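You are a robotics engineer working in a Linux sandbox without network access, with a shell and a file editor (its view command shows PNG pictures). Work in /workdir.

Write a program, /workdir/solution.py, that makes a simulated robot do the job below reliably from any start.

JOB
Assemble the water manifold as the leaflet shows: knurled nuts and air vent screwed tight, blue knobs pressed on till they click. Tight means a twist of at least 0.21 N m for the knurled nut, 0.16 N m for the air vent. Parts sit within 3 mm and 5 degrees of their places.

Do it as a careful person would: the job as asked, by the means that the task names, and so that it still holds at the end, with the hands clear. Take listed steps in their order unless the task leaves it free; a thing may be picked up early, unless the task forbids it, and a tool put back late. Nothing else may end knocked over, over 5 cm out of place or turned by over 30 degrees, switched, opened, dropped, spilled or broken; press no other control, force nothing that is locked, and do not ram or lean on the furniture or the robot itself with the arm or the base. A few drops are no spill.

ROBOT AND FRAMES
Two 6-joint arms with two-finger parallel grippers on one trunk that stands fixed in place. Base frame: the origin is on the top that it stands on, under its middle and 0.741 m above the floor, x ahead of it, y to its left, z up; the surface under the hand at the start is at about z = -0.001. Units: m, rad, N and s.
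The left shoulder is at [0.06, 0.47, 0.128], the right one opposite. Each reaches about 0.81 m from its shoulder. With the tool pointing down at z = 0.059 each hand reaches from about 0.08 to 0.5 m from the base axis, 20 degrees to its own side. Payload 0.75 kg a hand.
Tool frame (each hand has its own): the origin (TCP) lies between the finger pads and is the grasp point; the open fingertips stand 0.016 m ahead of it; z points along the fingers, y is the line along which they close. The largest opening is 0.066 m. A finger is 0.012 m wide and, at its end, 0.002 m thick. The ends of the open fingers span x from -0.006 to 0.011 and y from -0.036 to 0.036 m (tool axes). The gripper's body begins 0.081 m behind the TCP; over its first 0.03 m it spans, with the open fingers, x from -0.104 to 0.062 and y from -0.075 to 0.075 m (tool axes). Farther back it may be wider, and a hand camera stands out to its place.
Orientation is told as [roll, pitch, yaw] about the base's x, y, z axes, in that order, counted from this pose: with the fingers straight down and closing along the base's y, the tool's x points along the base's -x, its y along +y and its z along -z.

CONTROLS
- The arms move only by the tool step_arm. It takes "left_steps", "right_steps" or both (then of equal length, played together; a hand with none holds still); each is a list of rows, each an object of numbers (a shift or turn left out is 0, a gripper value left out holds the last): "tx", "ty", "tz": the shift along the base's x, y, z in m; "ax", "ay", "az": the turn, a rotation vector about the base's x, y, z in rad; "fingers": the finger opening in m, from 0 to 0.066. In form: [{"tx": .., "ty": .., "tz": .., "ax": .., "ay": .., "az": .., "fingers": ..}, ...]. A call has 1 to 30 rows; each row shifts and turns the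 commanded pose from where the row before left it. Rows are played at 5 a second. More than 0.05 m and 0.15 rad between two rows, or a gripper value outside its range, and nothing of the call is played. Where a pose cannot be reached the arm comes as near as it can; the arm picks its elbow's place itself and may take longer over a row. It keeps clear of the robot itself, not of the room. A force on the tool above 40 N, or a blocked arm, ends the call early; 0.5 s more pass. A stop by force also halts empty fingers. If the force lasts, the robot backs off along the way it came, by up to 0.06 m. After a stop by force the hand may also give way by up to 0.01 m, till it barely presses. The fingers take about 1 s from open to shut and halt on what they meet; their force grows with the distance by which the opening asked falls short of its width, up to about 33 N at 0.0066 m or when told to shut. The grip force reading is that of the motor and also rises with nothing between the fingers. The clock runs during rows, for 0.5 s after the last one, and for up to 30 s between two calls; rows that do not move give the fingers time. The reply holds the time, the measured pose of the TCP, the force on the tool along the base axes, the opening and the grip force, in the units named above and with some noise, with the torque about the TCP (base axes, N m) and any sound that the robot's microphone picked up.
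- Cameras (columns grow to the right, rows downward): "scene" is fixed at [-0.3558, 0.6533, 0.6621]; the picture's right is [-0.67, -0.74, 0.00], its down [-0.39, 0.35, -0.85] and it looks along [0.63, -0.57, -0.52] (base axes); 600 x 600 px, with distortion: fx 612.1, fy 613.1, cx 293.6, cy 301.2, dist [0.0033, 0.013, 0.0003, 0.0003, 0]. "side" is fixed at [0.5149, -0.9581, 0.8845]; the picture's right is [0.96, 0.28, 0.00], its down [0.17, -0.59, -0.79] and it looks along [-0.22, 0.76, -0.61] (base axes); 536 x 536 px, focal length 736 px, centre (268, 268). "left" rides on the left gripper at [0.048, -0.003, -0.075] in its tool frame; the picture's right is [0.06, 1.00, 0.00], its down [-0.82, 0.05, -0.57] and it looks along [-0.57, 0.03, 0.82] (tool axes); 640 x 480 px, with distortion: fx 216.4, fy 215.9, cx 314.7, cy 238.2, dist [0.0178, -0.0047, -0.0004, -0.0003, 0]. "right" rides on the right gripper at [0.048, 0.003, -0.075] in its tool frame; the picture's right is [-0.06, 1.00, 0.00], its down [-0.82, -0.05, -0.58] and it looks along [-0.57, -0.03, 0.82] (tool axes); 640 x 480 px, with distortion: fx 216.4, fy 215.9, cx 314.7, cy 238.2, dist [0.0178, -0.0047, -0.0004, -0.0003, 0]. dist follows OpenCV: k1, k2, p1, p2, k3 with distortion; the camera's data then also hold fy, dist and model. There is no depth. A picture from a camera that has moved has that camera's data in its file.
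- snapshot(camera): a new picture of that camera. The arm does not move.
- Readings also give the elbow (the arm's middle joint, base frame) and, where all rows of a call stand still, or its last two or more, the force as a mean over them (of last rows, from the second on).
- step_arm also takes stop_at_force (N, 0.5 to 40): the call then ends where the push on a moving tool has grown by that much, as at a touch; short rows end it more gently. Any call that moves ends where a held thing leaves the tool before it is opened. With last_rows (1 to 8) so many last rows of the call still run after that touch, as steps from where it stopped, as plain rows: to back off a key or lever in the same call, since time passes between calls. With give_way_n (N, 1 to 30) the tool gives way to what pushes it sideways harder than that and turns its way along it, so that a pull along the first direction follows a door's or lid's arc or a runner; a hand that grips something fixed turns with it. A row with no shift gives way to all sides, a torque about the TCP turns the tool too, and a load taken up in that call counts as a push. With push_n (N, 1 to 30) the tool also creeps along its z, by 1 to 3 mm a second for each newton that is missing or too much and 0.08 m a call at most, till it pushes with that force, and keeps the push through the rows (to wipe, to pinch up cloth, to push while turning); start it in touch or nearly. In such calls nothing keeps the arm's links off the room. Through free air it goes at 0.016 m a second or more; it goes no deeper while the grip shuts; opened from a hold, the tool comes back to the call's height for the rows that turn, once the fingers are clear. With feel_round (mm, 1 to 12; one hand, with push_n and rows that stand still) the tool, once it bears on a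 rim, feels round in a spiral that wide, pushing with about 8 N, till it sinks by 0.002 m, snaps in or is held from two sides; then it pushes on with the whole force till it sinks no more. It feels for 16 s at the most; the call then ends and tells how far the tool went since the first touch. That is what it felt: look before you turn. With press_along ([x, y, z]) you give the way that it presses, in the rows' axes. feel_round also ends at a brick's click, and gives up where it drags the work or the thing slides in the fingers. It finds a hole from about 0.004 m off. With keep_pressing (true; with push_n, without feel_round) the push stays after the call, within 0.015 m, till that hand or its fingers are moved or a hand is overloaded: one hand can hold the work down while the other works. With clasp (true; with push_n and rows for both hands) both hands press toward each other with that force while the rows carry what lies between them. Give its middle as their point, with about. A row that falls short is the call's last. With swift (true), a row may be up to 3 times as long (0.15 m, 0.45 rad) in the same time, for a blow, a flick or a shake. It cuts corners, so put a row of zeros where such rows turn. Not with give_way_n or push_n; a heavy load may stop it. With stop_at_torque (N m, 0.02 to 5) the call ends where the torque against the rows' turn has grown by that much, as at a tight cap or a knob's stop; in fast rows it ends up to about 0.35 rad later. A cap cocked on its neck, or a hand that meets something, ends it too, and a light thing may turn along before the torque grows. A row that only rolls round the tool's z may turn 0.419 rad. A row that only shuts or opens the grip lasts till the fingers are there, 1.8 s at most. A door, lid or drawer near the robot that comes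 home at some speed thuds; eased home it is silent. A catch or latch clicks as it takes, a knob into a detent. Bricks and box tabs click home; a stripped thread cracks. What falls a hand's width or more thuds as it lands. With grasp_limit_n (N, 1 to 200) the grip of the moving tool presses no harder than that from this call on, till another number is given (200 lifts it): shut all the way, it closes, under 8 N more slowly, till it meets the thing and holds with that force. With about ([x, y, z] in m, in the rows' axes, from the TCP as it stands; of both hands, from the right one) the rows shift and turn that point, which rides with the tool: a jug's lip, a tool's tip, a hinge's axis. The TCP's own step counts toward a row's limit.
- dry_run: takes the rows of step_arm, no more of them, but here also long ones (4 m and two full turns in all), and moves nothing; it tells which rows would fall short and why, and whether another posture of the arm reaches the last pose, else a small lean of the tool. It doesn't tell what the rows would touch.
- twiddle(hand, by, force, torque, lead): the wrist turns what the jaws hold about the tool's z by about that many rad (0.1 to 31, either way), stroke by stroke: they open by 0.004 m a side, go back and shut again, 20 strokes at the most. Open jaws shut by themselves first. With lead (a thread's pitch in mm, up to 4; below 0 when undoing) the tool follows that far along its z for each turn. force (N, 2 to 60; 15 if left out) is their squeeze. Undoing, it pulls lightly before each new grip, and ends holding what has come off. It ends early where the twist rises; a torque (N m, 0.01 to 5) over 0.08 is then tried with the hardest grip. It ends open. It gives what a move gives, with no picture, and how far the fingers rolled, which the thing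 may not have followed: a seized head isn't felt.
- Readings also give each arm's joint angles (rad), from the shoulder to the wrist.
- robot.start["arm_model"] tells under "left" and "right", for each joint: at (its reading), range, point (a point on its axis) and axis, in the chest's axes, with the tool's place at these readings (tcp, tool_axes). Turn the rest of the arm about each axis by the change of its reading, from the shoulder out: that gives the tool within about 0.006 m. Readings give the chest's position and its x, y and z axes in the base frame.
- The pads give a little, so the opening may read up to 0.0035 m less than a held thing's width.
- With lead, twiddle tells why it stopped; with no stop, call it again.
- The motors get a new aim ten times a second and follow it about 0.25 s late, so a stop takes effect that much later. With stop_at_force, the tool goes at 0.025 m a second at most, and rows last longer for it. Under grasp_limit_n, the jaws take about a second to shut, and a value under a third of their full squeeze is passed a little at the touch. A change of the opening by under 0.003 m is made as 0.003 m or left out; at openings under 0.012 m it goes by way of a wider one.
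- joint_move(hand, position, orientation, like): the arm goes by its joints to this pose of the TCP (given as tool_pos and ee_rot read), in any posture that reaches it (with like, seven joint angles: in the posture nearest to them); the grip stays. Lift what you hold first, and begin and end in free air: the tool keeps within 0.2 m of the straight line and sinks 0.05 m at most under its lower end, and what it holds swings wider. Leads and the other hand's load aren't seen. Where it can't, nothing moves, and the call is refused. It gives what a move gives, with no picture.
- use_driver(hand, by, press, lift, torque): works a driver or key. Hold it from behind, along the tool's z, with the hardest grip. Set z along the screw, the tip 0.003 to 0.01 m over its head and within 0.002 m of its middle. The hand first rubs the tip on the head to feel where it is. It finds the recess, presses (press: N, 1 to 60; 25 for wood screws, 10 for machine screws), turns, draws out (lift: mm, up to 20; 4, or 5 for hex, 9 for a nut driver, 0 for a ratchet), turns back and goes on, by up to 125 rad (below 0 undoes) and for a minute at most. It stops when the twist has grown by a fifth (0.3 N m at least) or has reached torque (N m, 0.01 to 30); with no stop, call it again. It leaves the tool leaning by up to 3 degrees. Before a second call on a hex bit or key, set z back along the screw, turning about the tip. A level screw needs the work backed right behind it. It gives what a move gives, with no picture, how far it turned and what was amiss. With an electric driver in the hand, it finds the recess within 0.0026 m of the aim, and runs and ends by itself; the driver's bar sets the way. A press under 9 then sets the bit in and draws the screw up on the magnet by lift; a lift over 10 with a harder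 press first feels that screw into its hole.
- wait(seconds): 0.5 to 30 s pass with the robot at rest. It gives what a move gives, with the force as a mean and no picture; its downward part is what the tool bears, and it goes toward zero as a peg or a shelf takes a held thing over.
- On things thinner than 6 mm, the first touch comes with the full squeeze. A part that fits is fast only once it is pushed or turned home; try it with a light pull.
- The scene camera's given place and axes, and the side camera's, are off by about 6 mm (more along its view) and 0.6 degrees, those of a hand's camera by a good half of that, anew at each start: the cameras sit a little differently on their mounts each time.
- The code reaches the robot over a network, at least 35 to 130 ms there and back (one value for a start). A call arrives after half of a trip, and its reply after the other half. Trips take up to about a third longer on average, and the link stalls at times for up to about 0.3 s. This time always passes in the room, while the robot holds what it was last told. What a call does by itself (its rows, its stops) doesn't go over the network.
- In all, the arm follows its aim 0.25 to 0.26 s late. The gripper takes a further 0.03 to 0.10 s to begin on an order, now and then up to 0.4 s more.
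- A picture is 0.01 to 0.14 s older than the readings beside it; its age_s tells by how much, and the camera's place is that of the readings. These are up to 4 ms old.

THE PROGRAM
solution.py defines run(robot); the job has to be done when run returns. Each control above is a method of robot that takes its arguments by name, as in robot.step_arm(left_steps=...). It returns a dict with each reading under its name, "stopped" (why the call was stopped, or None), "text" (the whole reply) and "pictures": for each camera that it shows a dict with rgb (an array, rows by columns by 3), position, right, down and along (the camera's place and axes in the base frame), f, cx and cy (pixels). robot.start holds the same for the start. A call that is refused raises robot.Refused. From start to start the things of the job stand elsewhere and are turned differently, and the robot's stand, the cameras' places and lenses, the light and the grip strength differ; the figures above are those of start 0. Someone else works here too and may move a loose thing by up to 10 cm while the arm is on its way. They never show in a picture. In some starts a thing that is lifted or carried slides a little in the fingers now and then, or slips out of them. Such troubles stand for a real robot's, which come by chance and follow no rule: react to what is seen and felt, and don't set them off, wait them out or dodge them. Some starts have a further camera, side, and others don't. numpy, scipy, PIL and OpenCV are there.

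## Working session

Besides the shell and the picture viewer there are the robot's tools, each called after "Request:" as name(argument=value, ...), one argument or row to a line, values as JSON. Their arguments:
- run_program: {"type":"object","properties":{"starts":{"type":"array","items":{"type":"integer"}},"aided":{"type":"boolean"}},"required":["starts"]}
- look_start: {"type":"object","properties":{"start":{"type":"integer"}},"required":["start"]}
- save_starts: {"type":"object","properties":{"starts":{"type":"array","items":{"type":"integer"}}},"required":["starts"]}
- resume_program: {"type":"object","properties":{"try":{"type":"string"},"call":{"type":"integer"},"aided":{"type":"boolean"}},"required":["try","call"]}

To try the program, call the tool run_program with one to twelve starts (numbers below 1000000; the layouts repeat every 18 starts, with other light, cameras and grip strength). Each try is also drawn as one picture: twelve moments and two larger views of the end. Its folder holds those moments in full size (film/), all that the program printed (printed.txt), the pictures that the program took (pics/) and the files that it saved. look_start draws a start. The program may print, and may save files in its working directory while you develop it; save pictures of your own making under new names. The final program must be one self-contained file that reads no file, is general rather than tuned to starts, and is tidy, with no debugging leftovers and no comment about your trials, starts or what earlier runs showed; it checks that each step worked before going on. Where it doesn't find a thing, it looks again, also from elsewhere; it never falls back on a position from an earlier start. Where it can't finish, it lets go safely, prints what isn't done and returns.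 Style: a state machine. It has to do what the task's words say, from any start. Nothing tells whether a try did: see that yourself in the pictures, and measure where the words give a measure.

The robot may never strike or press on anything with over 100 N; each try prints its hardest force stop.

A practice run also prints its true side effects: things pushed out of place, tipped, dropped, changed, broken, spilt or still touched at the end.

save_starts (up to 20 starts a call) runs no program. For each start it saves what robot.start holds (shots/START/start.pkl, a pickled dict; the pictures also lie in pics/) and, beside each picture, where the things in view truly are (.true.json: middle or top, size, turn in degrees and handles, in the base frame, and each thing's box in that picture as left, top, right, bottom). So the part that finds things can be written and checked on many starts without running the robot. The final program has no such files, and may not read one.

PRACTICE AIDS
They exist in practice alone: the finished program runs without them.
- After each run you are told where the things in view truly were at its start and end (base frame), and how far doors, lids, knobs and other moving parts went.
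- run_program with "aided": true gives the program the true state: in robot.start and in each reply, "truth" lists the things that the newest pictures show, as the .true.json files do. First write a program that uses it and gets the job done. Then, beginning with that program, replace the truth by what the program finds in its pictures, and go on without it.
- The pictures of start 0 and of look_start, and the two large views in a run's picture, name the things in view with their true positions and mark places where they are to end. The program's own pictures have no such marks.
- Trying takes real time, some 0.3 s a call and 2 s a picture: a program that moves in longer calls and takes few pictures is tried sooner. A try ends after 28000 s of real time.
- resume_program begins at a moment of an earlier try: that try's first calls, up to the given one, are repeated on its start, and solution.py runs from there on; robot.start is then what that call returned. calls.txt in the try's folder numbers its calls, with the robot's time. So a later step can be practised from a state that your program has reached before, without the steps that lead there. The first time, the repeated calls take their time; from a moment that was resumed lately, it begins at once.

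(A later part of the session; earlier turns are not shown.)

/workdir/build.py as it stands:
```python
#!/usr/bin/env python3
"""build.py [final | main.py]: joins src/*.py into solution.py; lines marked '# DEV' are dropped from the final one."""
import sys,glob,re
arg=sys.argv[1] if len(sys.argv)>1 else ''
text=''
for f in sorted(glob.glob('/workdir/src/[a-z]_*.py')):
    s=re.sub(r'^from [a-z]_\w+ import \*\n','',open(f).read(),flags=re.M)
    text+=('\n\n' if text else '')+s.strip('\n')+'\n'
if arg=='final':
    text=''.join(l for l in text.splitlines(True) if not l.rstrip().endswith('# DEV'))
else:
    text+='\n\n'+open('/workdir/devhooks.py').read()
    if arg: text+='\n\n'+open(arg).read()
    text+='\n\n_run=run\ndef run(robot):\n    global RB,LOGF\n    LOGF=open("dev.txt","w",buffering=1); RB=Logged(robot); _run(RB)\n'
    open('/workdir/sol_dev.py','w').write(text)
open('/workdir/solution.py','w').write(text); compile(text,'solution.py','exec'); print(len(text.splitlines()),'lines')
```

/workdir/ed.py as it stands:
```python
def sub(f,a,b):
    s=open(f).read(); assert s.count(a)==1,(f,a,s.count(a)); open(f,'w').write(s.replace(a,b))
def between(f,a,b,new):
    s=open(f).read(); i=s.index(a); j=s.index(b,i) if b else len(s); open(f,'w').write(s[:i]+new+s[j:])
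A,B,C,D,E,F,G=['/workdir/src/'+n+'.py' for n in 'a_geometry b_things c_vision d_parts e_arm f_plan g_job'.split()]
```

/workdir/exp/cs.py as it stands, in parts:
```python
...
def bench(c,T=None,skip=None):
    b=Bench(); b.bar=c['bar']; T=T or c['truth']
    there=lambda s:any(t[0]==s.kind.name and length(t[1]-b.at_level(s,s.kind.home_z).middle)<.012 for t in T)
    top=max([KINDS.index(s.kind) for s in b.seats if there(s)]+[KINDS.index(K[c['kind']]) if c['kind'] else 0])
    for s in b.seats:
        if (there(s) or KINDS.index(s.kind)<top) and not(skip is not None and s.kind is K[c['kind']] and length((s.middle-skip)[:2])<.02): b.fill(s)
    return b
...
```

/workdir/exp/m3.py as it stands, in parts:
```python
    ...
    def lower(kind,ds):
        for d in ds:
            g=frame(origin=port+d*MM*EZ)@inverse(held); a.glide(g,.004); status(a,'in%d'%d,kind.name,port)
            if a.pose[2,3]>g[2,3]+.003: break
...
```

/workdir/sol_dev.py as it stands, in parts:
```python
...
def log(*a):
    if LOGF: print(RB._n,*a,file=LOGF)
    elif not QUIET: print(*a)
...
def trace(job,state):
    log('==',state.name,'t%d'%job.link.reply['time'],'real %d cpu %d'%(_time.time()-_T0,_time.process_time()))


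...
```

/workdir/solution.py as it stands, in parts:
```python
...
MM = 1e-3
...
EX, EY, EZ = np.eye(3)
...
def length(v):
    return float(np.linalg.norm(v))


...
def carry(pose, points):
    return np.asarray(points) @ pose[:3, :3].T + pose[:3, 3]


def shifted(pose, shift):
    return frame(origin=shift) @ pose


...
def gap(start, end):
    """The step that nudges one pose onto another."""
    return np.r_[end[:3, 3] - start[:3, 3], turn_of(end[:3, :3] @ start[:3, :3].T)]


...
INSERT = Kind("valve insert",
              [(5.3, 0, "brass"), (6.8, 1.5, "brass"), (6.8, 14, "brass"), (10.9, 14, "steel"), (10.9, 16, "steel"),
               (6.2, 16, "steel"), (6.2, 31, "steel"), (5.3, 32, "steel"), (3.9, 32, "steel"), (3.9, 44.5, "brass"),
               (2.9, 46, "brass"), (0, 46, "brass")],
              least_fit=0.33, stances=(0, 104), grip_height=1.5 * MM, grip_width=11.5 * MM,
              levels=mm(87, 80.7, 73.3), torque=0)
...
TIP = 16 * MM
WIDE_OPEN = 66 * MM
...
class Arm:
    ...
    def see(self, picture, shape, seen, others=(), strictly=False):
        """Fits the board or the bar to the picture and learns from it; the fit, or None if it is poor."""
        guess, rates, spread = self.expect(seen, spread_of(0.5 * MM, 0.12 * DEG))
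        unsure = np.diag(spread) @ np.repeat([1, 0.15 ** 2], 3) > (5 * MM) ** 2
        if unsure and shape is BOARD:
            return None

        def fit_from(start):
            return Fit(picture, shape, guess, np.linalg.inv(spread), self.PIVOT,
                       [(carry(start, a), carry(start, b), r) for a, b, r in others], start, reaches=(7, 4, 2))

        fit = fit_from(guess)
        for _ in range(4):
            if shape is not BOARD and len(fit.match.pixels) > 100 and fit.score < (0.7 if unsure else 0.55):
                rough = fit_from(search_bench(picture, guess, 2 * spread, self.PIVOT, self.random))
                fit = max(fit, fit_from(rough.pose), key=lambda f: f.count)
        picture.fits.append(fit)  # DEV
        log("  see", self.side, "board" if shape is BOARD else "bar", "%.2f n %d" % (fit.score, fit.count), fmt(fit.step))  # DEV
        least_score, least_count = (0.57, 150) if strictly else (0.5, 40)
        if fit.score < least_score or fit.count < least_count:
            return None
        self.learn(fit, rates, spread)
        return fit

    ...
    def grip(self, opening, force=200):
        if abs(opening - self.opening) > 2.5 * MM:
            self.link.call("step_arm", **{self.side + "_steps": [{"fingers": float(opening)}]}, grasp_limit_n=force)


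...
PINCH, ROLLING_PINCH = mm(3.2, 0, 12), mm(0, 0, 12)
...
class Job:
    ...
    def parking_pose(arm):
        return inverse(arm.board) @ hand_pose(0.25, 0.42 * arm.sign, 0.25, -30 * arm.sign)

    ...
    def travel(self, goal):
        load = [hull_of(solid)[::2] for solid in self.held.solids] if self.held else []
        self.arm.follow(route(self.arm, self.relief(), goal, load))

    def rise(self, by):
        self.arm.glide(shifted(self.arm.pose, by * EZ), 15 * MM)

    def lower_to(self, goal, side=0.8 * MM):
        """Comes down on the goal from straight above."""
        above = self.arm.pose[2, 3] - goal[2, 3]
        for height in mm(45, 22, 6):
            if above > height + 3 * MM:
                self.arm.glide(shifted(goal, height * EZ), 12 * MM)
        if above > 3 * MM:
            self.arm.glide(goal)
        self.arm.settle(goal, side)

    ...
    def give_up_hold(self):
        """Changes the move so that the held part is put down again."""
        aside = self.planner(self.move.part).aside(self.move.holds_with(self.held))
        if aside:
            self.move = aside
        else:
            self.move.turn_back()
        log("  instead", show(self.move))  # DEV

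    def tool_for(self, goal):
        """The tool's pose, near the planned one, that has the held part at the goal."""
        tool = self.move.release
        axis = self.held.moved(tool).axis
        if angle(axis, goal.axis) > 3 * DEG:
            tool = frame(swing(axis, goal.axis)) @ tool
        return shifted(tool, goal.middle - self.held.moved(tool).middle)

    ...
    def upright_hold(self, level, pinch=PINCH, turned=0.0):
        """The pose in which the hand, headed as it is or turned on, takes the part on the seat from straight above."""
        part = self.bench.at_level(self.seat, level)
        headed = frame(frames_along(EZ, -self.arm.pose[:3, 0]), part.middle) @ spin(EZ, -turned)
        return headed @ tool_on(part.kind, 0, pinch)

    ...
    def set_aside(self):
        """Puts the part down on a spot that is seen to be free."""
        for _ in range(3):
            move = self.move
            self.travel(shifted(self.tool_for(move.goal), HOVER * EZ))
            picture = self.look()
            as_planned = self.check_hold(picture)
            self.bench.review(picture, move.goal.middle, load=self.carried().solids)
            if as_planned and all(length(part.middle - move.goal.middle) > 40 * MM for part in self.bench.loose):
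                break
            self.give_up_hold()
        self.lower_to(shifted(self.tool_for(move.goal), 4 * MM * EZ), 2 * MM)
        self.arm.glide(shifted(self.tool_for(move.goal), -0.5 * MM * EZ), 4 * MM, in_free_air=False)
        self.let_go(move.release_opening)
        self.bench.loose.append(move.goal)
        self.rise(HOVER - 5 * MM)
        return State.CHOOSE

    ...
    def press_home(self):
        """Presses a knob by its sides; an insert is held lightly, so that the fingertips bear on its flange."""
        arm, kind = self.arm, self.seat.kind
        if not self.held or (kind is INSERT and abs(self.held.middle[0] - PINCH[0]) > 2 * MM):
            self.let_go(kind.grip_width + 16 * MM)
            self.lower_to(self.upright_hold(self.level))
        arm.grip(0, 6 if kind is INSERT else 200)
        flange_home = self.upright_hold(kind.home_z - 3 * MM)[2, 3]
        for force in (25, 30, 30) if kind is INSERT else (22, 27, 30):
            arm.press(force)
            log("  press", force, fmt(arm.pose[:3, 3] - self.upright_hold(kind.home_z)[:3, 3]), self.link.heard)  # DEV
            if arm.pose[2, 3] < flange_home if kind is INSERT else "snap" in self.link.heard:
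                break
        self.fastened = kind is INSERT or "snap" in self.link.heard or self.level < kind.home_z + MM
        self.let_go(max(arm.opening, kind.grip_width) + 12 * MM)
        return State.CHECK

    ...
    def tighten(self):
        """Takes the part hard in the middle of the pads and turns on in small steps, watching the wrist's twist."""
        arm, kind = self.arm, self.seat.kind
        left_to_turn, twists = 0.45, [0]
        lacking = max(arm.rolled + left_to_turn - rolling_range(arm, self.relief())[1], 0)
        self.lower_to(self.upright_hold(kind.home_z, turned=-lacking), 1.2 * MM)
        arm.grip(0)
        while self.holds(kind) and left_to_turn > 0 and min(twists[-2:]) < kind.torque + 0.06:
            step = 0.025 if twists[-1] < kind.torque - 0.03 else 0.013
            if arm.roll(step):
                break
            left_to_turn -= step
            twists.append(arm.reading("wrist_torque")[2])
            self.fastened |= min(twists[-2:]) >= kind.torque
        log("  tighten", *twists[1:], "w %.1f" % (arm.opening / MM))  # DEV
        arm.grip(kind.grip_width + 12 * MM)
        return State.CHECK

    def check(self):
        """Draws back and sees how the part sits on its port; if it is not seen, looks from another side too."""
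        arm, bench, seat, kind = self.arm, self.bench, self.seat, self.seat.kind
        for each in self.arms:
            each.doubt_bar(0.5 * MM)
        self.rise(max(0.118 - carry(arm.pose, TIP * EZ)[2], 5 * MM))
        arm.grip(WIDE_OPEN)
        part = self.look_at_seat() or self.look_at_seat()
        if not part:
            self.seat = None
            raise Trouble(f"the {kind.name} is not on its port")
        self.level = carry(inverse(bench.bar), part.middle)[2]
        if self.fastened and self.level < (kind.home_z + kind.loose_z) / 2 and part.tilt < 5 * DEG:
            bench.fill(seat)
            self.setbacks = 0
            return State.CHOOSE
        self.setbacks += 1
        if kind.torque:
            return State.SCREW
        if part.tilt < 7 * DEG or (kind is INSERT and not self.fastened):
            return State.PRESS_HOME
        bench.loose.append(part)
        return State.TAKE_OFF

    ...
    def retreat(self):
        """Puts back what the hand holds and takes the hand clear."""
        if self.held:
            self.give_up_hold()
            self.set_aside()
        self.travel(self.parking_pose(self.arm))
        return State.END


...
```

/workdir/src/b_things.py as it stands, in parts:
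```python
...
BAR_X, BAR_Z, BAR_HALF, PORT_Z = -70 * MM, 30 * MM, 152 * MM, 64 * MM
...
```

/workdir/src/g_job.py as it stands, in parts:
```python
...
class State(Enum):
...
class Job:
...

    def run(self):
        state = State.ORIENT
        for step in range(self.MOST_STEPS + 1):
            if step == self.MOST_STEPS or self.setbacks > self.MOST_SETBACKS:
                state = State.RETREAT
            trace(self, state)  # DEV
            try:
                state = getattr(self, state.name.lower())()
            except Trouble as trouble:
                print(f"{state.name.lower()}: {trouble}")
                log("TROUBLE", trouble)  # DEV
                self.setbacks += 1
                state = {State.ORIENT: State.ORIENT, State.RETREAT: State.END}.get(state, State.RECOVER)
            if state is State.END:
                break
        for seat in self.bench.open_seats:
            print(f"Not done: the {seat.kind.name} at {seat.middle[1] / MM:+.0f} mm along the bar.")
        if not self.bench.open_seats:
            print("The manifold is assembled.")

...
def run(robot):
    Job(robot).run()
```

```bash
cd /workdir; cat exp/y1.py | cut -c1-260; grep -n "stroke\|tighten\|CHECK kn\|proud" runs/028_start64/dev.txt | sed -n 18,40p | cut -c1-170
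```

```text
# overtravel of screwed parts (true yaw since seating) against torque readings
import sys,glob,re; sys.path.insert(0,'/workdir/exp')
from off import *
PAIRS={'nut':{}, 'ent':{}}
for d in sorted(sum([glob.glob('runs/'+a+'*') for a in sys.argv[1:]],[])):
    LL=[x for x in ana.readlog(d) if x[1]!='note']; L={n:r for n,name,kw,r in LL}; KW={n:kw for n,name,kw,r in LL}; out=[]
    def state(n):
        while 'left_tool_pos' not in L[n]: n-=1
        return L[n]
    def yaw(n):
        T=[t for t in L[n]['truth'] if t['name'][-3:]==kind]; return min(T,key=lambda t:length((np.array(t['centre'])-state(n)[side+'_tool_pos'])*[1,1,.5]))['yaw']
    for l in open(d+'/dev.txt'):
        w=l.split(); n=int(w[0]) if w[0].isdigit() else 0
        if len(w)<3: continue
        if w[1]=='move': side={'l':'left','r':'right'}[w[2]]; kind=re.search(r'(\w\w\w) \[',l).group(1); y0=None
        if w[2]=='SCREW' and y0 is None: y0=yaw(n)
        if w[1]=='tighten':
            T=[float(x) for x in w[2:-2]]; A=[round(wrap((y0-yaw(k))*DEG)/DEG) for k in range(n-len(T),n+1)]
            for a,b,t in zip(A,A[1:],T):
                if b>a: PAIRS[kind].setdefault(b,[]).append(t)
            out.append('%s %d>%d (%s)'%(kind[0],A[0],A[-1],' '.join('%d'%(100*x) for x in T[-2:])))
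    print(d[5:].replace('_start','_').ljust(6),' '.join(out))
for k,P in PAIRS.items(): print(k,' '.join('%d:%.2f(%d)'%(a,np.median(v),len(v)) for a,v in sorted(P.items()) if abs(a)<30))
231:241   CHECK knurled nut 0.80 like 0.75 up -0.2 1 err[-1.1 0.0 -0.6] t1/0
254:262   proud [-0.2 0.2 0.2] [ 0.4 -0.4  7.8]
259:269   stroke 5.39  w 30.4 [0.5 -0.9 3.8] [0.6 0.5 0.7] 0.05
260:274   stroke 5.39  w 30.6 [0.5 -0.9 3.8] [ 1.1 -2.5  0.4] 0.03
261:279   stroke 5.39  w 31.0 [0.1 0.2 3.3] [ 1.5 -2.1 -0.6] 0.05
263:285   stroke 3.36 e grew by the amount aske w 30.4 [-0.3 0.3 3.8] [ 0.9 -1.  -0.1] -0.01
266:293   tighten 0.24 0.36 0.33 0.43 0.39 w 30.4
271:298   CHECK knurled nut 0.78 like 0.77 up 0.0 0 err[-0.7 -0.2 0.0] t0/0
291:316   proud [-0.6 0.2 0.1] [ 1.7  4.5 10.8]
295:322   stroke 5.40  w 31.3 [0.0 -0.6 4.1] [-0.1  1.7  0.1] 0.0
296:327   stroke 5.39  w 31.3 [-0.2 0.3 3.0] [0.3 2.5 0.7] 0.04
297:332   stroke 5.39  w 30.6 [0.3 1.1 3.6] [ 0.5  0.9 -0.4] 0.0
299:338   stroke 2.91 e grew by the amount aske w 30.4 [0.2 -0.1 3.6] [-0.4 -3.2 -2.4] 0.01
302:348   tighten 0.21 0.35 0.38 0.35 0.37 0.42 0.44 w 30.4
307:353   CHECK knurled nut 0.76 like 0.76 up 0.3 1 err[-0.1 0.0 0.5] t1/0
327:370   proud [-1.1 0.2 1.1] [-1.5  0.   6.4]
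336:385   stroke 5.39  w 29.1 [0.3 -0.3 1.4] [ 1.8  2.4 -2. ] 0.01
337:390   stroke 5.39  w 29.0 [-0.4 0.4 0.9] [ 2.2  3.7 -0.6] 0.02
338:395   stroke 5.39  w 29.0 [-2.1 0.5 -0.6] [-0.7  1.  -0.7] 0.02
340:401   stroke 2.56 e grew by the amount aske w 29.0 [-0.9 -0.5 -0.6] [ 0.  -2.3  1.4] 0.11
344:430   tighten 0.11 0.14 0.21 0.19 0.26 0.14 0.27 0.29 0.27 0.31 0.3 0.29 0.27 0.3 0.26 0.3 0.33 0.32 0.37 0.3 0.31 0.33 0.31 0.3 0.34 0.38 w 28.5
407:500   proud [-0.3 -0.6 3.8] [-0.9  1.8 22.1]
409:502   proud [-0.1 -0.1 -4.7] [-0.1  0.1  0.8]
```

```bash
cd /workdir; python3 - <<'E'
from ed import *
sub(E,'(0.57, 150) if strictly else (0.5, 40)','(0.57, 150) if strictly else (0.47, 40)')
sub(G,'''        if not self.held or (kind is INSERT and abs(self.held.middle[0] - PINCH[0]) > 2 * MM):
''','''        if not self.held or length(gap(arm.pose, self.upright_hold(self.level))[:2]) > 2.5 * MM:
''')
sub(G,'''        """Changes the move so that the held part is put down again."""
''','''        """Changes the move so that the held part is put down again, and shuns the grasp that it came from."""
        self.bench.shunned.append(self.move.grasp)
''')
sub(G,'''                break
            self.give_up_hold()
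        self.lower_to(shifted(self.tool_for(move.goal), 4''','''                break
            self.give_up_hold()
        self.setbacks += move.goal is move.part
        self.lower_to(shifted(self.tool_for(move.goal), 4''')
E
python3 build.py final; cp solution.py /tmp/final.py; awk 'length>120{print FILENAME": "FNR": "length}' solution.py; python3 -m pyflakes solution.py 2>&1 | head -3; python3 - <<'E'
import ast,collections
t=ast.parse(open('/workdir/solution.py').read()); D=set(); U=collections.Counter()
for n in ast.walk(t):
    if isinstance(n,(ast.FunctionDef,ast.ClassDef)): D.add(n.name)
    if isinstance(n,ast.Name): (U.update([n.id]) if isinstance(n.ctx,ast.Load) else D.add(n.id))
    if isinstance(n,ast.Attribute): (U.update([n.attr]) if isinstance(n.ctx,ast.Load) else D.add(n.attr))
    if isinstance(n,ast.alias): D.add(n.asname or n.name)
print([d for d in D if not U[d]])
for f in ast.walk(t):
    if isinstance(f,ast.FunctionDef):
        L={n.id for n in ast.walk(f) if isinstance(n,ast.Name) and isinstance(n.ctx,ast.Load)}
        S={n.id for n in ast.walk(f) if isinstance(n,ast.Name) and isinstance(n.ctx,ast.Store)}|{a.arg for a in f.args.args}
        if S-L-{'_','self'}: print(f.name,S-L-{'_'})
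E
sed -n 1,282p solution.py
```

```text
1867 lines
python3.13: No module named pyflakes
['tighten', '_', 'survey', 'check', 'screw', 'BAR_Z', 'recover', 'put_on', 'pick', 'press_home', 'retreat', 'take_off', 'choose', 'orient', '__post_init__', '__init__', 'approach']
from copy import copy
from dataclasses import dataclass
from enum import Enum, auto
from functools import cached_property
from itertools import product

import cv2
import numpy as np
from scipy.spatial.transform import Rotation

MM = 1e-3
DEG = np.pi / 180
EX, EY, EZ = np.eye(3)


# ---------------------------------------------------------------- poses

def unit(v):
    v = np.asarray(v, float)
    return v / np.maximum(np.linalg.norm(v, axis=-1, keepdims=True), 1e-12)


def length(v):
    return float(np.linalg.norm(v))


def turn(rotvec):
    rotvec = np.asarray(rotvec, float)
    return Rotation.from_rotvec(rotvec.reshape(-1, 3)).as_matrix().reshape(rotvec.shape + (3,))


def spin(axis, by):
    """The pose, or the poses, turned about the axis by that much."""
    return frame(turn(np.multiply.outer(by, axis)))


def turn_of(matrix):
    return Rotation.from_matrix(matrix).as_rotvec()


def swing(a, b):
    """The shortest rotation that takes direction a to direction b."""
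    axis = np.cross(a, b)
    return turn(unit(axis) * np.arctan2(length(axis), np.dot(a, b)))


def angle(a, b):
    return float(np.arctan2(length(np.cross(a, b)), np.dot(a, b)))


def angle_about(axis, a, b):
    """The turn about the axis that takes direction a toward direction b."""
    return np.arctan2(np.cross(a, b) @ axis, (a * b).sum(-1) - (a @ axis) * (b @ axis))


def wrap(a):
    return (a + np.pi) % (2 * np.pi) - np.pi


def frame(rotation=np.eye(3), origin=(0, 0, 0)):
    """A pose, or an array of poses."""
    pose = np.zeros(np.broadcast_shapes(np.shape(rotation)[:-2], np.shape(origin)[:-1]) + (4, 4))
    pose[..., :3, :3], pose[..., :3, 3], pose[..., 3, 3] = rotation, origin, 1
    return pose


def frames_along(axes, hints):
    """Rotations whose z is the axis and whose x leans toward the hint."""
    y = unit(np.cross(axes, hints + np.array([1e-6, 2e-6, 0])))
    return np.stack([np.cross(y, axes), y, axes + 0 * y], -1)


def inverse(pose):
    return np.linalg.inv(pose)


def carry(pose, points):
    return np.asarray(points) @ pose[:3, :3].T + pose[:3, 3]


def shifted(pose, shift):
    return frame(origin=shift) @ pose


def nudged(pose, step):
    """The pose shifted by step[:3] and turned about its own origin by step[3:]."""
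    return frame(turn(step[3:]) @ pose[:3, :3], pose[:3, 3] + step[:3])


def gap(start, end):
    """The step that nudges one pose onto another."""
    return np.r_[end[:3, 3] - start[:3, 3], turn_of(end[:3, :3] @ start[:3, :3].T)]


# ---------------------------------------------------------------- shapes

class Shape:
    """Edges (lines, circles, outlines of cylinders) and the cylinders that can hide them."""

    def __init__(self):
        self.lines, self.circles, self.walls, self.solids = [], [], [], []

    def line(self, a, b, facing=(0, 0, 0), weight=1.0):
        self.lines.append((np.array(a, float), np.array(b, float), np.array(facing, float), weight))

    def circle(self, centre, axis, radius, weight=1.0):
        self.circles.append((np.array(centre, float), np.array(axis, float), radius, weight))

    def cylinder(self, a, b, radius, rims=(1.0, 1.0), wall=1.0):
        a, b = np.array(a, float), np.array(b, float)
        self.solids.append((a, b, radius))
        if wall:
            self.walls.append((a, b, radius, wall))
        for end, weight in zip((a, b), rims):
            if weight:
                self.circle(end, unit(b - a), radius, weight)

    def solids_at(self, pose):
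        return [(carry(pose, a), carry(pose, b), r) for a, b, r in self.solids]

    def joined(self, other, pose):
        """This shape together with a round one at that pose."""
        shape = copy(self)
        shape.circles = self.circles + [(carry(pose, c), pose[:3, :3] @ axis, r, w) for c, axis, r, w in other.circles]
        shape.walls = self.walls + [(carry(pose, a), carry(pose, b), r, w) for a, b, r, w in other.walls]
        shape.solids = self.solids + other.solids_at(pose)
        return shape

    def edges(self, eye, pitch, others=()):
        """Points, tangents and weights of the edges seen from the eye, about pitch rad apart."""
        segments = [(a, b, w) for a, b, facing, w in self.lines if np.dot(eye - a, facing) >= 0]
        for a, b, radius, w in self.walls:
            axis = unit(b - a)
            out = eye - a - axis * np.dot(eye - a, axis)
            if length(out) > 1.02 * radius:
                c = radius / length(out)
                for sign in (-1, 1):
                    offset = radius * (c * unit(out) + sign * np.sqrt(1 - c * c) * np.cross(axis, unit(out)))
                    segments.append((a + offset, b + offset, w))
        points, tangents, weights = [], [], []
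        for a, b, w in segments:
            n = max(1, round(angle(a - eye, b - eye) / pitch))
            points.append(a + np.outer((np.arange(n) + 0.5) / n, b - a))
            tangents.append(np.tile(unit(b - a), (n, 1)))
            weights.append(np.full(n, w))
        for centre, axis, radius, w in self.circles:
            n = int(np.clip(2 * np.pi * radius / length(centre - eye) / pitch, 8, 160))
            t = np.arange(n) * 2 * np.pi / n
            spokes = np.c_[np.cos(t), np.sin(t)] @ swing(EZ, axis)[:, :2].T
            points.append(centre + radius * spokes)
            tangents.append(np.cross(axis, spokes))
            weights.append(np.full(n, w))
        points, tangents, weights = map(np.concatenate, (points, tangents, weights))
        seen = ~hidden(points, eye, self.solids, -0.15 * MM) & ~hidden(points, eye, others, 1.5 * MM)
        return points[seen], tangents[seen], weights[seen]


def hull_of(solid, margin=0.0):
    """Points on both rims of a cylinder that is grown by the margin."""
    a, b, radius = solid
    axis, t = unit(b - a), np.arange(16) * np.pi / 8
    rim = (radius + margin) * np.c_[np.cos(t), np.sin(t)] @ frames_along(axis, EX)[:, :2].T
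    return np.vstack([a - margin * axis + rim, b + margin * axis + rim])


def hidden(points, eye, solids, margin):
    """Which points lie in or behind one of the cylinders, each grown by the margin."""
    if not len(solids):
        return np.zeros(len(points), bool)
    a, b, radius = (np.array(column) for column in zip(*solids))
    axis, height = unit(b - a), np.linalg.norm(b - a, axis=1)
    start, ray = eye - a, points - eye
    start_along, ray_along = (start * axis).sum(1), ray @ axis.T + 1e-12
    qa = np.maximum((ray * ray).sum(1)[:, None] - ray_along ** 2, 1e-14)
    qb = ray @ start.T - ray_along * start_along
    qc = (start * start).sum(1) - start_along ** 2 - (radius + margin) ** 2
    root = np.sqrt(np.maximum(qb * qb - qa * qc, 0))
    ends = (-margin - start_along) / ray_along, (height + margin - start_along) / ray_along
    enter = np.maximum(np.maximum((-qb - root) / qa, np.minimum(*ends)), 0)
    leave = np.minimum(np.minimum((-qb + root) / qa, np.maximum(*ends)), 1)
    return (enter < leave).any(1)


# ---------------------------------------------------------------- what the things look like
# Board frame: origin in the middle of the board's top, x away from the robot, y to its left.

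BOARD_HALF = np.array([150, 290]) * MM
TABLE_Z = -8 * MM
BAR_X, BAR_Z, BAR_HALF, PORT_Z = -70 * MM, 30 * MM, 152 * MM, 64 * MM
VALVE_PORTS = [np.array([BAR_X, y * MM, PORT_Z]) for y in (100, 40, -20, -80)]
VENT_PORT = np.array([BAR_X, -136 * MM, PORT_Z])
HOLDERS = np.array([(-99, 196, 0), (-41, 196, 0), (-99, 254, 0), (-41, 254, 0), (80, -240, 0)]) * MM


def mm(*values):
    return np.array(values, float) * MM


def board_shape():
    shape = Shape()
    corners = [mm(-150, -290, -1.4), mm(150, -290, -1.4), mm(150, 290, -1.4), mm(-150, 290, -1.4)]
    for a, b in zip(corners, corners[1:] + corners[:1]):
        for k in range(4):
            shape.line(a + (b - a) * k / 4, a + (b - a) * (k + 1) / 4)
    return shape


def bar_shape():
    """The bare manifold bar where it nominally stands."""
    shape = Shape()
    shape.cylinder(mm(-70, -152.2, 30), mm(-70, 122, 30), 18.15 * MM, rims=(1, 0))
    shape.cylinder(mm(-70, 122, 30), mm(-70, 138, 30), 22 * MM, rims=(0, 0), wall=0)
    shape.cylinder(mm(-70, 138, 30), mm(-70, 152.8, 30), 12.8 * MM, rims=(0, 1))
    for port in VALVE_PORTS + [VENT_PORT]:
        shape.cylinder(port - mm(0, 0, 14), port, 11 * MM, rims=(0, 1), wall=0)
        shape.circle(port, EZ, 8.6 * MM)
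    for port in VALVE_PORTS:
        y = port[1] / MM
        shape.cylinder(mm(-87, y, 26.8), mm(-109.6, y, 26.8), 9.7 * MM, rims=(0, 0.5), wall=0.5)
        label = [mm(-87.25, y - 13.2, 39.5), mm(-87.25, y + 13.2, 39.5),
                 mm(-82.3, y + 13.2, 44.8), mm(-82.3, y - 13.2, 44.8)]
        for a, b in zip(label, label[1:] + label[:1]):
            shape.line(a, b, facing=(-1, 0, 0.7))
    for y in (-108, 70):
        for side in (-1, 1):
            shape.line(mm(-116, y + side * 10.8, 3.6), mm(-85, y + side * 10.8, 3.6))
            shape.line(mm(-55, y + side * 10.8, 3.6), mm(-24, y + side * 10.8, 3.6))
            shape.line(mm(-70 + side * 49.8, y - 7, 3.6), mm(-70 + side * 49.8, y + 7, 3.6))
            shape.circle(mm(-70, y + side * 5.15, 30), EY, 19.35 * MM)
            shape.solids += [(mm(-70 + side * x, y, 0), mm(-70 + side * x, y, 3.4), 11 * MM) for x in (13, 26, 39)]
    return shape


def finger_shape(opening):
    """The straight edges of both fingers in the tool's frame."""
    edges = [((7.65, 0.1, 16.15), (-0.4, 0.15, 16.35)), ((-2.15, 0.35, 14.4), (-25.6, 6.9, -49.8)),
             ((8.5, 3.8, 14.45), (15.35, 19.45, -20.15)), ((9.6, 6.75, -41.35), (6.85, 4.8, -25.75)),
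             ((10.85, 7.0, -43.7), (19.15, 7.95, -52.5)), ((11.9, 8.35, -55.2), (-0.85, 8.15, -55.25))]
    shape = Shape()
    for side in (-1, 1):
        for ends in edges:
            shape.line(*[(mm(*end) + EY * opening / 2) * [1, side, 1] for end in ends])
    return shape


def finger_hulls(opening):
    """Corners of convex pieces that cover both fingers, in the tool's frame."""
    wedge = mm((8.7, 0, 16.3), (-1.4, 0, 16.4), (8.5, 2.5, 16), (-26, 7, -50), (-18, 7.5, -60), (15.5, 20, -21),
               (10, 7, -43), (-18, 30, -60))
    root = mm((10, 7, -43), (22, 7, -45), (27, 8, -53), (16, 9, -58), (-18, 8, -60), (-18, 9, -72),
              (17, 45, -30), (27, 45, -50), (-18, 45, -72))
    return [(hull + EY * opening / 2) * [1, side, 1] for hull in (wedge, root) for side in (-1, 1)]


def finger_solids(opening):
    """Crosswise rods that fill the fingers' ends, in the tool's frame."""
    rods = [(-1 - 0.37 * back, 8 + 0.17 * back, 2 + 0.29 * back, 16 - back, 0.2 + 0.19 * back)
            for back in (2, 4.5, 8, 12, 17, 23, 30)]
    return [(*((mm(x, y, z) + EY * opening / 2) * [1, side, 1] for x in (start + 1.5, end - 1.5)), radius * MM)
            for start, end, y, z, radius in rods for side in (-1, 1)]


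COLOURS = ["brass", "steel", "blue", "red", "white", "dark"]


@dataclass(eq=False)
class Kind:
    """A kind of round part. Its frame sits in its middle, with z along its axis."""

    name: str
    profile: list       # its outline from foot to top: radius and height in mm, and the colour up to there
    least_fit: float    # the share of its edges that a picture of it shows at the least
    stances: tuple      # the tilts at which it can rest on a flat top, in degrees
    grip_height: float  # where it is pinched, above its middle
    grip_width: float
    levels: np.ndarray  # its middle's height when clear of its seat, loosely on, and home
    torque: float       # the wrist's reading at which it is well tight; none for a push fit

    def __post_init__(self):
        corners = mm((0, 0), *[corner[:2] for corner in self.profile])
        self.radius, self.height = corners.max(0)
        self.tall = self.height > 2 * self.radius
```

```bash
cd /workdir; python3 - <<'E'
from ed import *
sub(B,'BAR_X, BAR_Z, BAR_HALF, PORT_Z = -70 * MM, 30 * MM, 152 * MM, 64 * MM','BAR_X, BAR_HALF, PORT_Z = -70 * MM, 152 * MM, 64 * MM')
sub(A,'from copy import copy\n','''"""Assembles the water manifold in the leaflet's order: valve inserts, knurled nuts, air vent, knobs.

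Everything is found with the hand cameras, by fitting the things' shapes to the pictures. The same fits
correct the arms' readings. The state machine that does the work is the class Job at the end.
"""
from copy import copy
''')
between(G,'    def run(self):\n        state = State.ORIENT','        for seat in self.bench.open_seats:\n            print','''    def run(self):
        state, steps = State.ORIENT, 0
        while state is not State.END:
            steps += 1
            if state is not State.RECOVER and (steps > self.MOST_STEPS or self.setbacks > self.MOST_SETBACKS):
                state = State.RETREAT
            trace(self, state)  # DEV
            try:
                state = getattr(self, state.name.lower())()
            except (Trouble, ValueError, LookupError) as trouble:
                print(f"{state.name.lower()}: {trouble}")
                log("TROUBLE", trouble, "" if isinstance(trouble, Trouble) else __import__("traceback").format_exc())  # DEV
                self.setbacks += 1
                state = self.AFTER_TROUBLE.get(state, State.RECOVER)
''')
E
grep -n "def between" -A6 ed.py; sed -n 28,66p src/g_job.py; cat src/c_vision.py | sed -n 1,195p | grep -n '"""\|#' | cut -c1-150
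```

```text
3:def between(f,a,b,new):
4-    s=open(f).read(); i=s.index(a); j=s.index(b,i) if b else len(s); open(f,'w').write(s[:i]+new+s[j:])
5-A,B,C,D,E,F,G=['/workdir/src/'+n+'.py' for n in 'a_geometry b_things c_vision d_parts e_arm f_plan g_job'.split()]

class Job:
    """The state machine: each state is a method that does its step, checks it and names the next state."""

    MOST_STEPS, MOST_SETBACKS = 400, 8

    def __init__(self, robot):
        self.link, self.bench = Link(robot), Bench()
        self.arms = [Arm(self.link, side) for side in ("left", "right")]
        self.move = self.held = self.seat = self.level = None
        self.setbacks, self.fastened = 0, False

    def run(self):
        state, steps = State.ORIENT, 0
        while state is not State.END:
            steps += 1
            if state is not State.RECOVER and (steps > self.MOST_STEPS or self.setbacks > self.MOST_SETBACKS):
                state = State.RETREAT
            trace(self, state)  # DEV
            try:
                state = getattr(self, state.name.lower())()
            except (Trouble, ValueError, LookupError) as trouble:
                print(f"{state.name.lower()}: {trouble}")
                log("TROUBLE", trouble, "" if isinstance(trouble, Trouble) else __import__("traceback").format_exc())  # DEV
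                self.setbacks += 1
                state = self.AFTER_TROUBLE.get(state, State.RECOVER)
        for seat in self.bench.open_seats:
            print(f"Not done: the {seat.kind.name} at {seat.middle[1] / MM:+.0f} mm along the bar.")
        if not self.bench.open_seats:
            print("The manifold is assembled.")

    # ---- helpers

    def relief(self):
        return Relief(self.bench, self.arms)

    @staticmethod
    def parking_pose(arm):
4:# ---------------------------------------------------------------- pictures
7:    """One picture with its lens; points are given in the camera's own frame."""
37:        """A map that is 0 where these convex bodies show, or within that many pixels, and 1 elsewhere."""
46:        """The image's values at the pixels, zero outside of it."""
55:        """Maps from 0 to 1 of how brassy, blue, red, colourless, light and grey each pixel is."""
71:        """Offsets and strengths of the strongest colour steps along each normal."""
90:    """The edges of a shape at a pose in the camera's frame, with the picture's steps near them."""
110:        """Pixels that each edge moves for a shift, and for a turn about the pivot."""
114:        """The likeliest step for each edge after it moved, and how well it agrees."""
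121:    """Fits a shape's pose in the camera's frame to a picture's edges.
125:    """
151:    """Points of the board's frame, each set with a map of how well a pixel suits it."""
164:    """The board's rough pose in the camera's frame, by colours, from a guess with that covariance."""
179:    """Rough poses of the board in the base frame, from the largest patch of brass before the robot."""
194:    """Covariance of a pose with these standard deviations (one value or three each)."""
```

```bash
cd /workdir; python3 - <<'E'
from ed import *
between(G,'    def run(self):\n        state, steps','        for seat in self.bench.open_seats:\n            print','''    def run(self):
        state = State.ORIENT
        for steps_left in reversed(range(self.MOST_STEPS)):
            patience = min(steps_left - 2, self.MOST_SETBACKS - self.setbacks)
            if patience < (-1 if state is State.RECOVER else 0):
                state = State.RETREAT
            trace(self, state)  # DEV
            try:
                state = getattr(self, state.name.lower())()
            except (Trouble, ValueError, LookupError) as trouble:
                print(f"{state.name.lower()}: {trouble}")
                log("TROUBLE", trouble, "" if isinstance(trouble, Trouble) else __import__("traceback").format_exc())  # DEV
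                self.setbacks += 1
                state = {State.ORIENT: State.ORIENT, State.RETREAT: State.END}.get(state, State.RECOVER)
            if state is State.END:
                break
''')
sub(G,'''    def lower_to(self, goal''','''    def draw_back(self):
        """Lifts the fingertips above all that can stand on the bar."""
        self.rise(max(0.118 - carry(self.arm.pose, TIP * EZ)[2], 5 * MM))

    def lower_to(self, goal''')
sub(G,'''        self.rise(max(0.118 - carry(arm.pose, TIP * EZ)[2], 5 * MM))
        arm.grip(WIDE_OPEN)''','''        self.draw_back()
        arm.grip(WIDE_OPEN)''')
sub(G,'''            self.set_aside()
        self.travel(self.parking_pose(self.arm))''','''            self.set_aside()
        elif self.seat:
            self.draw_back()
        self.travel(self.parking_pose(self.arm))''')
E
python3 build.py final; cp solution.py final_a.py; awk 'length>120' solution.py | wc -l; grep -n "DEV\|log(\|keep(\|note(\|\.fits\|\.info" solution.py | head; python3 -c "import solution"
```

```text
1879 lines
0
601:        grey = np.log(self.picture.smooth.mean(2) + 0.03)
```

```bash
cd /workdir; python3 - <<'E'
from ed import *
sub(G,'''        log("  tighten",''','''        print(f"{kind.name}: twisted with {min(twists[-2:]):.2f} N m")
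        log("  tighten",''')
E
python3 build.py final; cp solution.py final_a.py
```

```text
1880 lines
```

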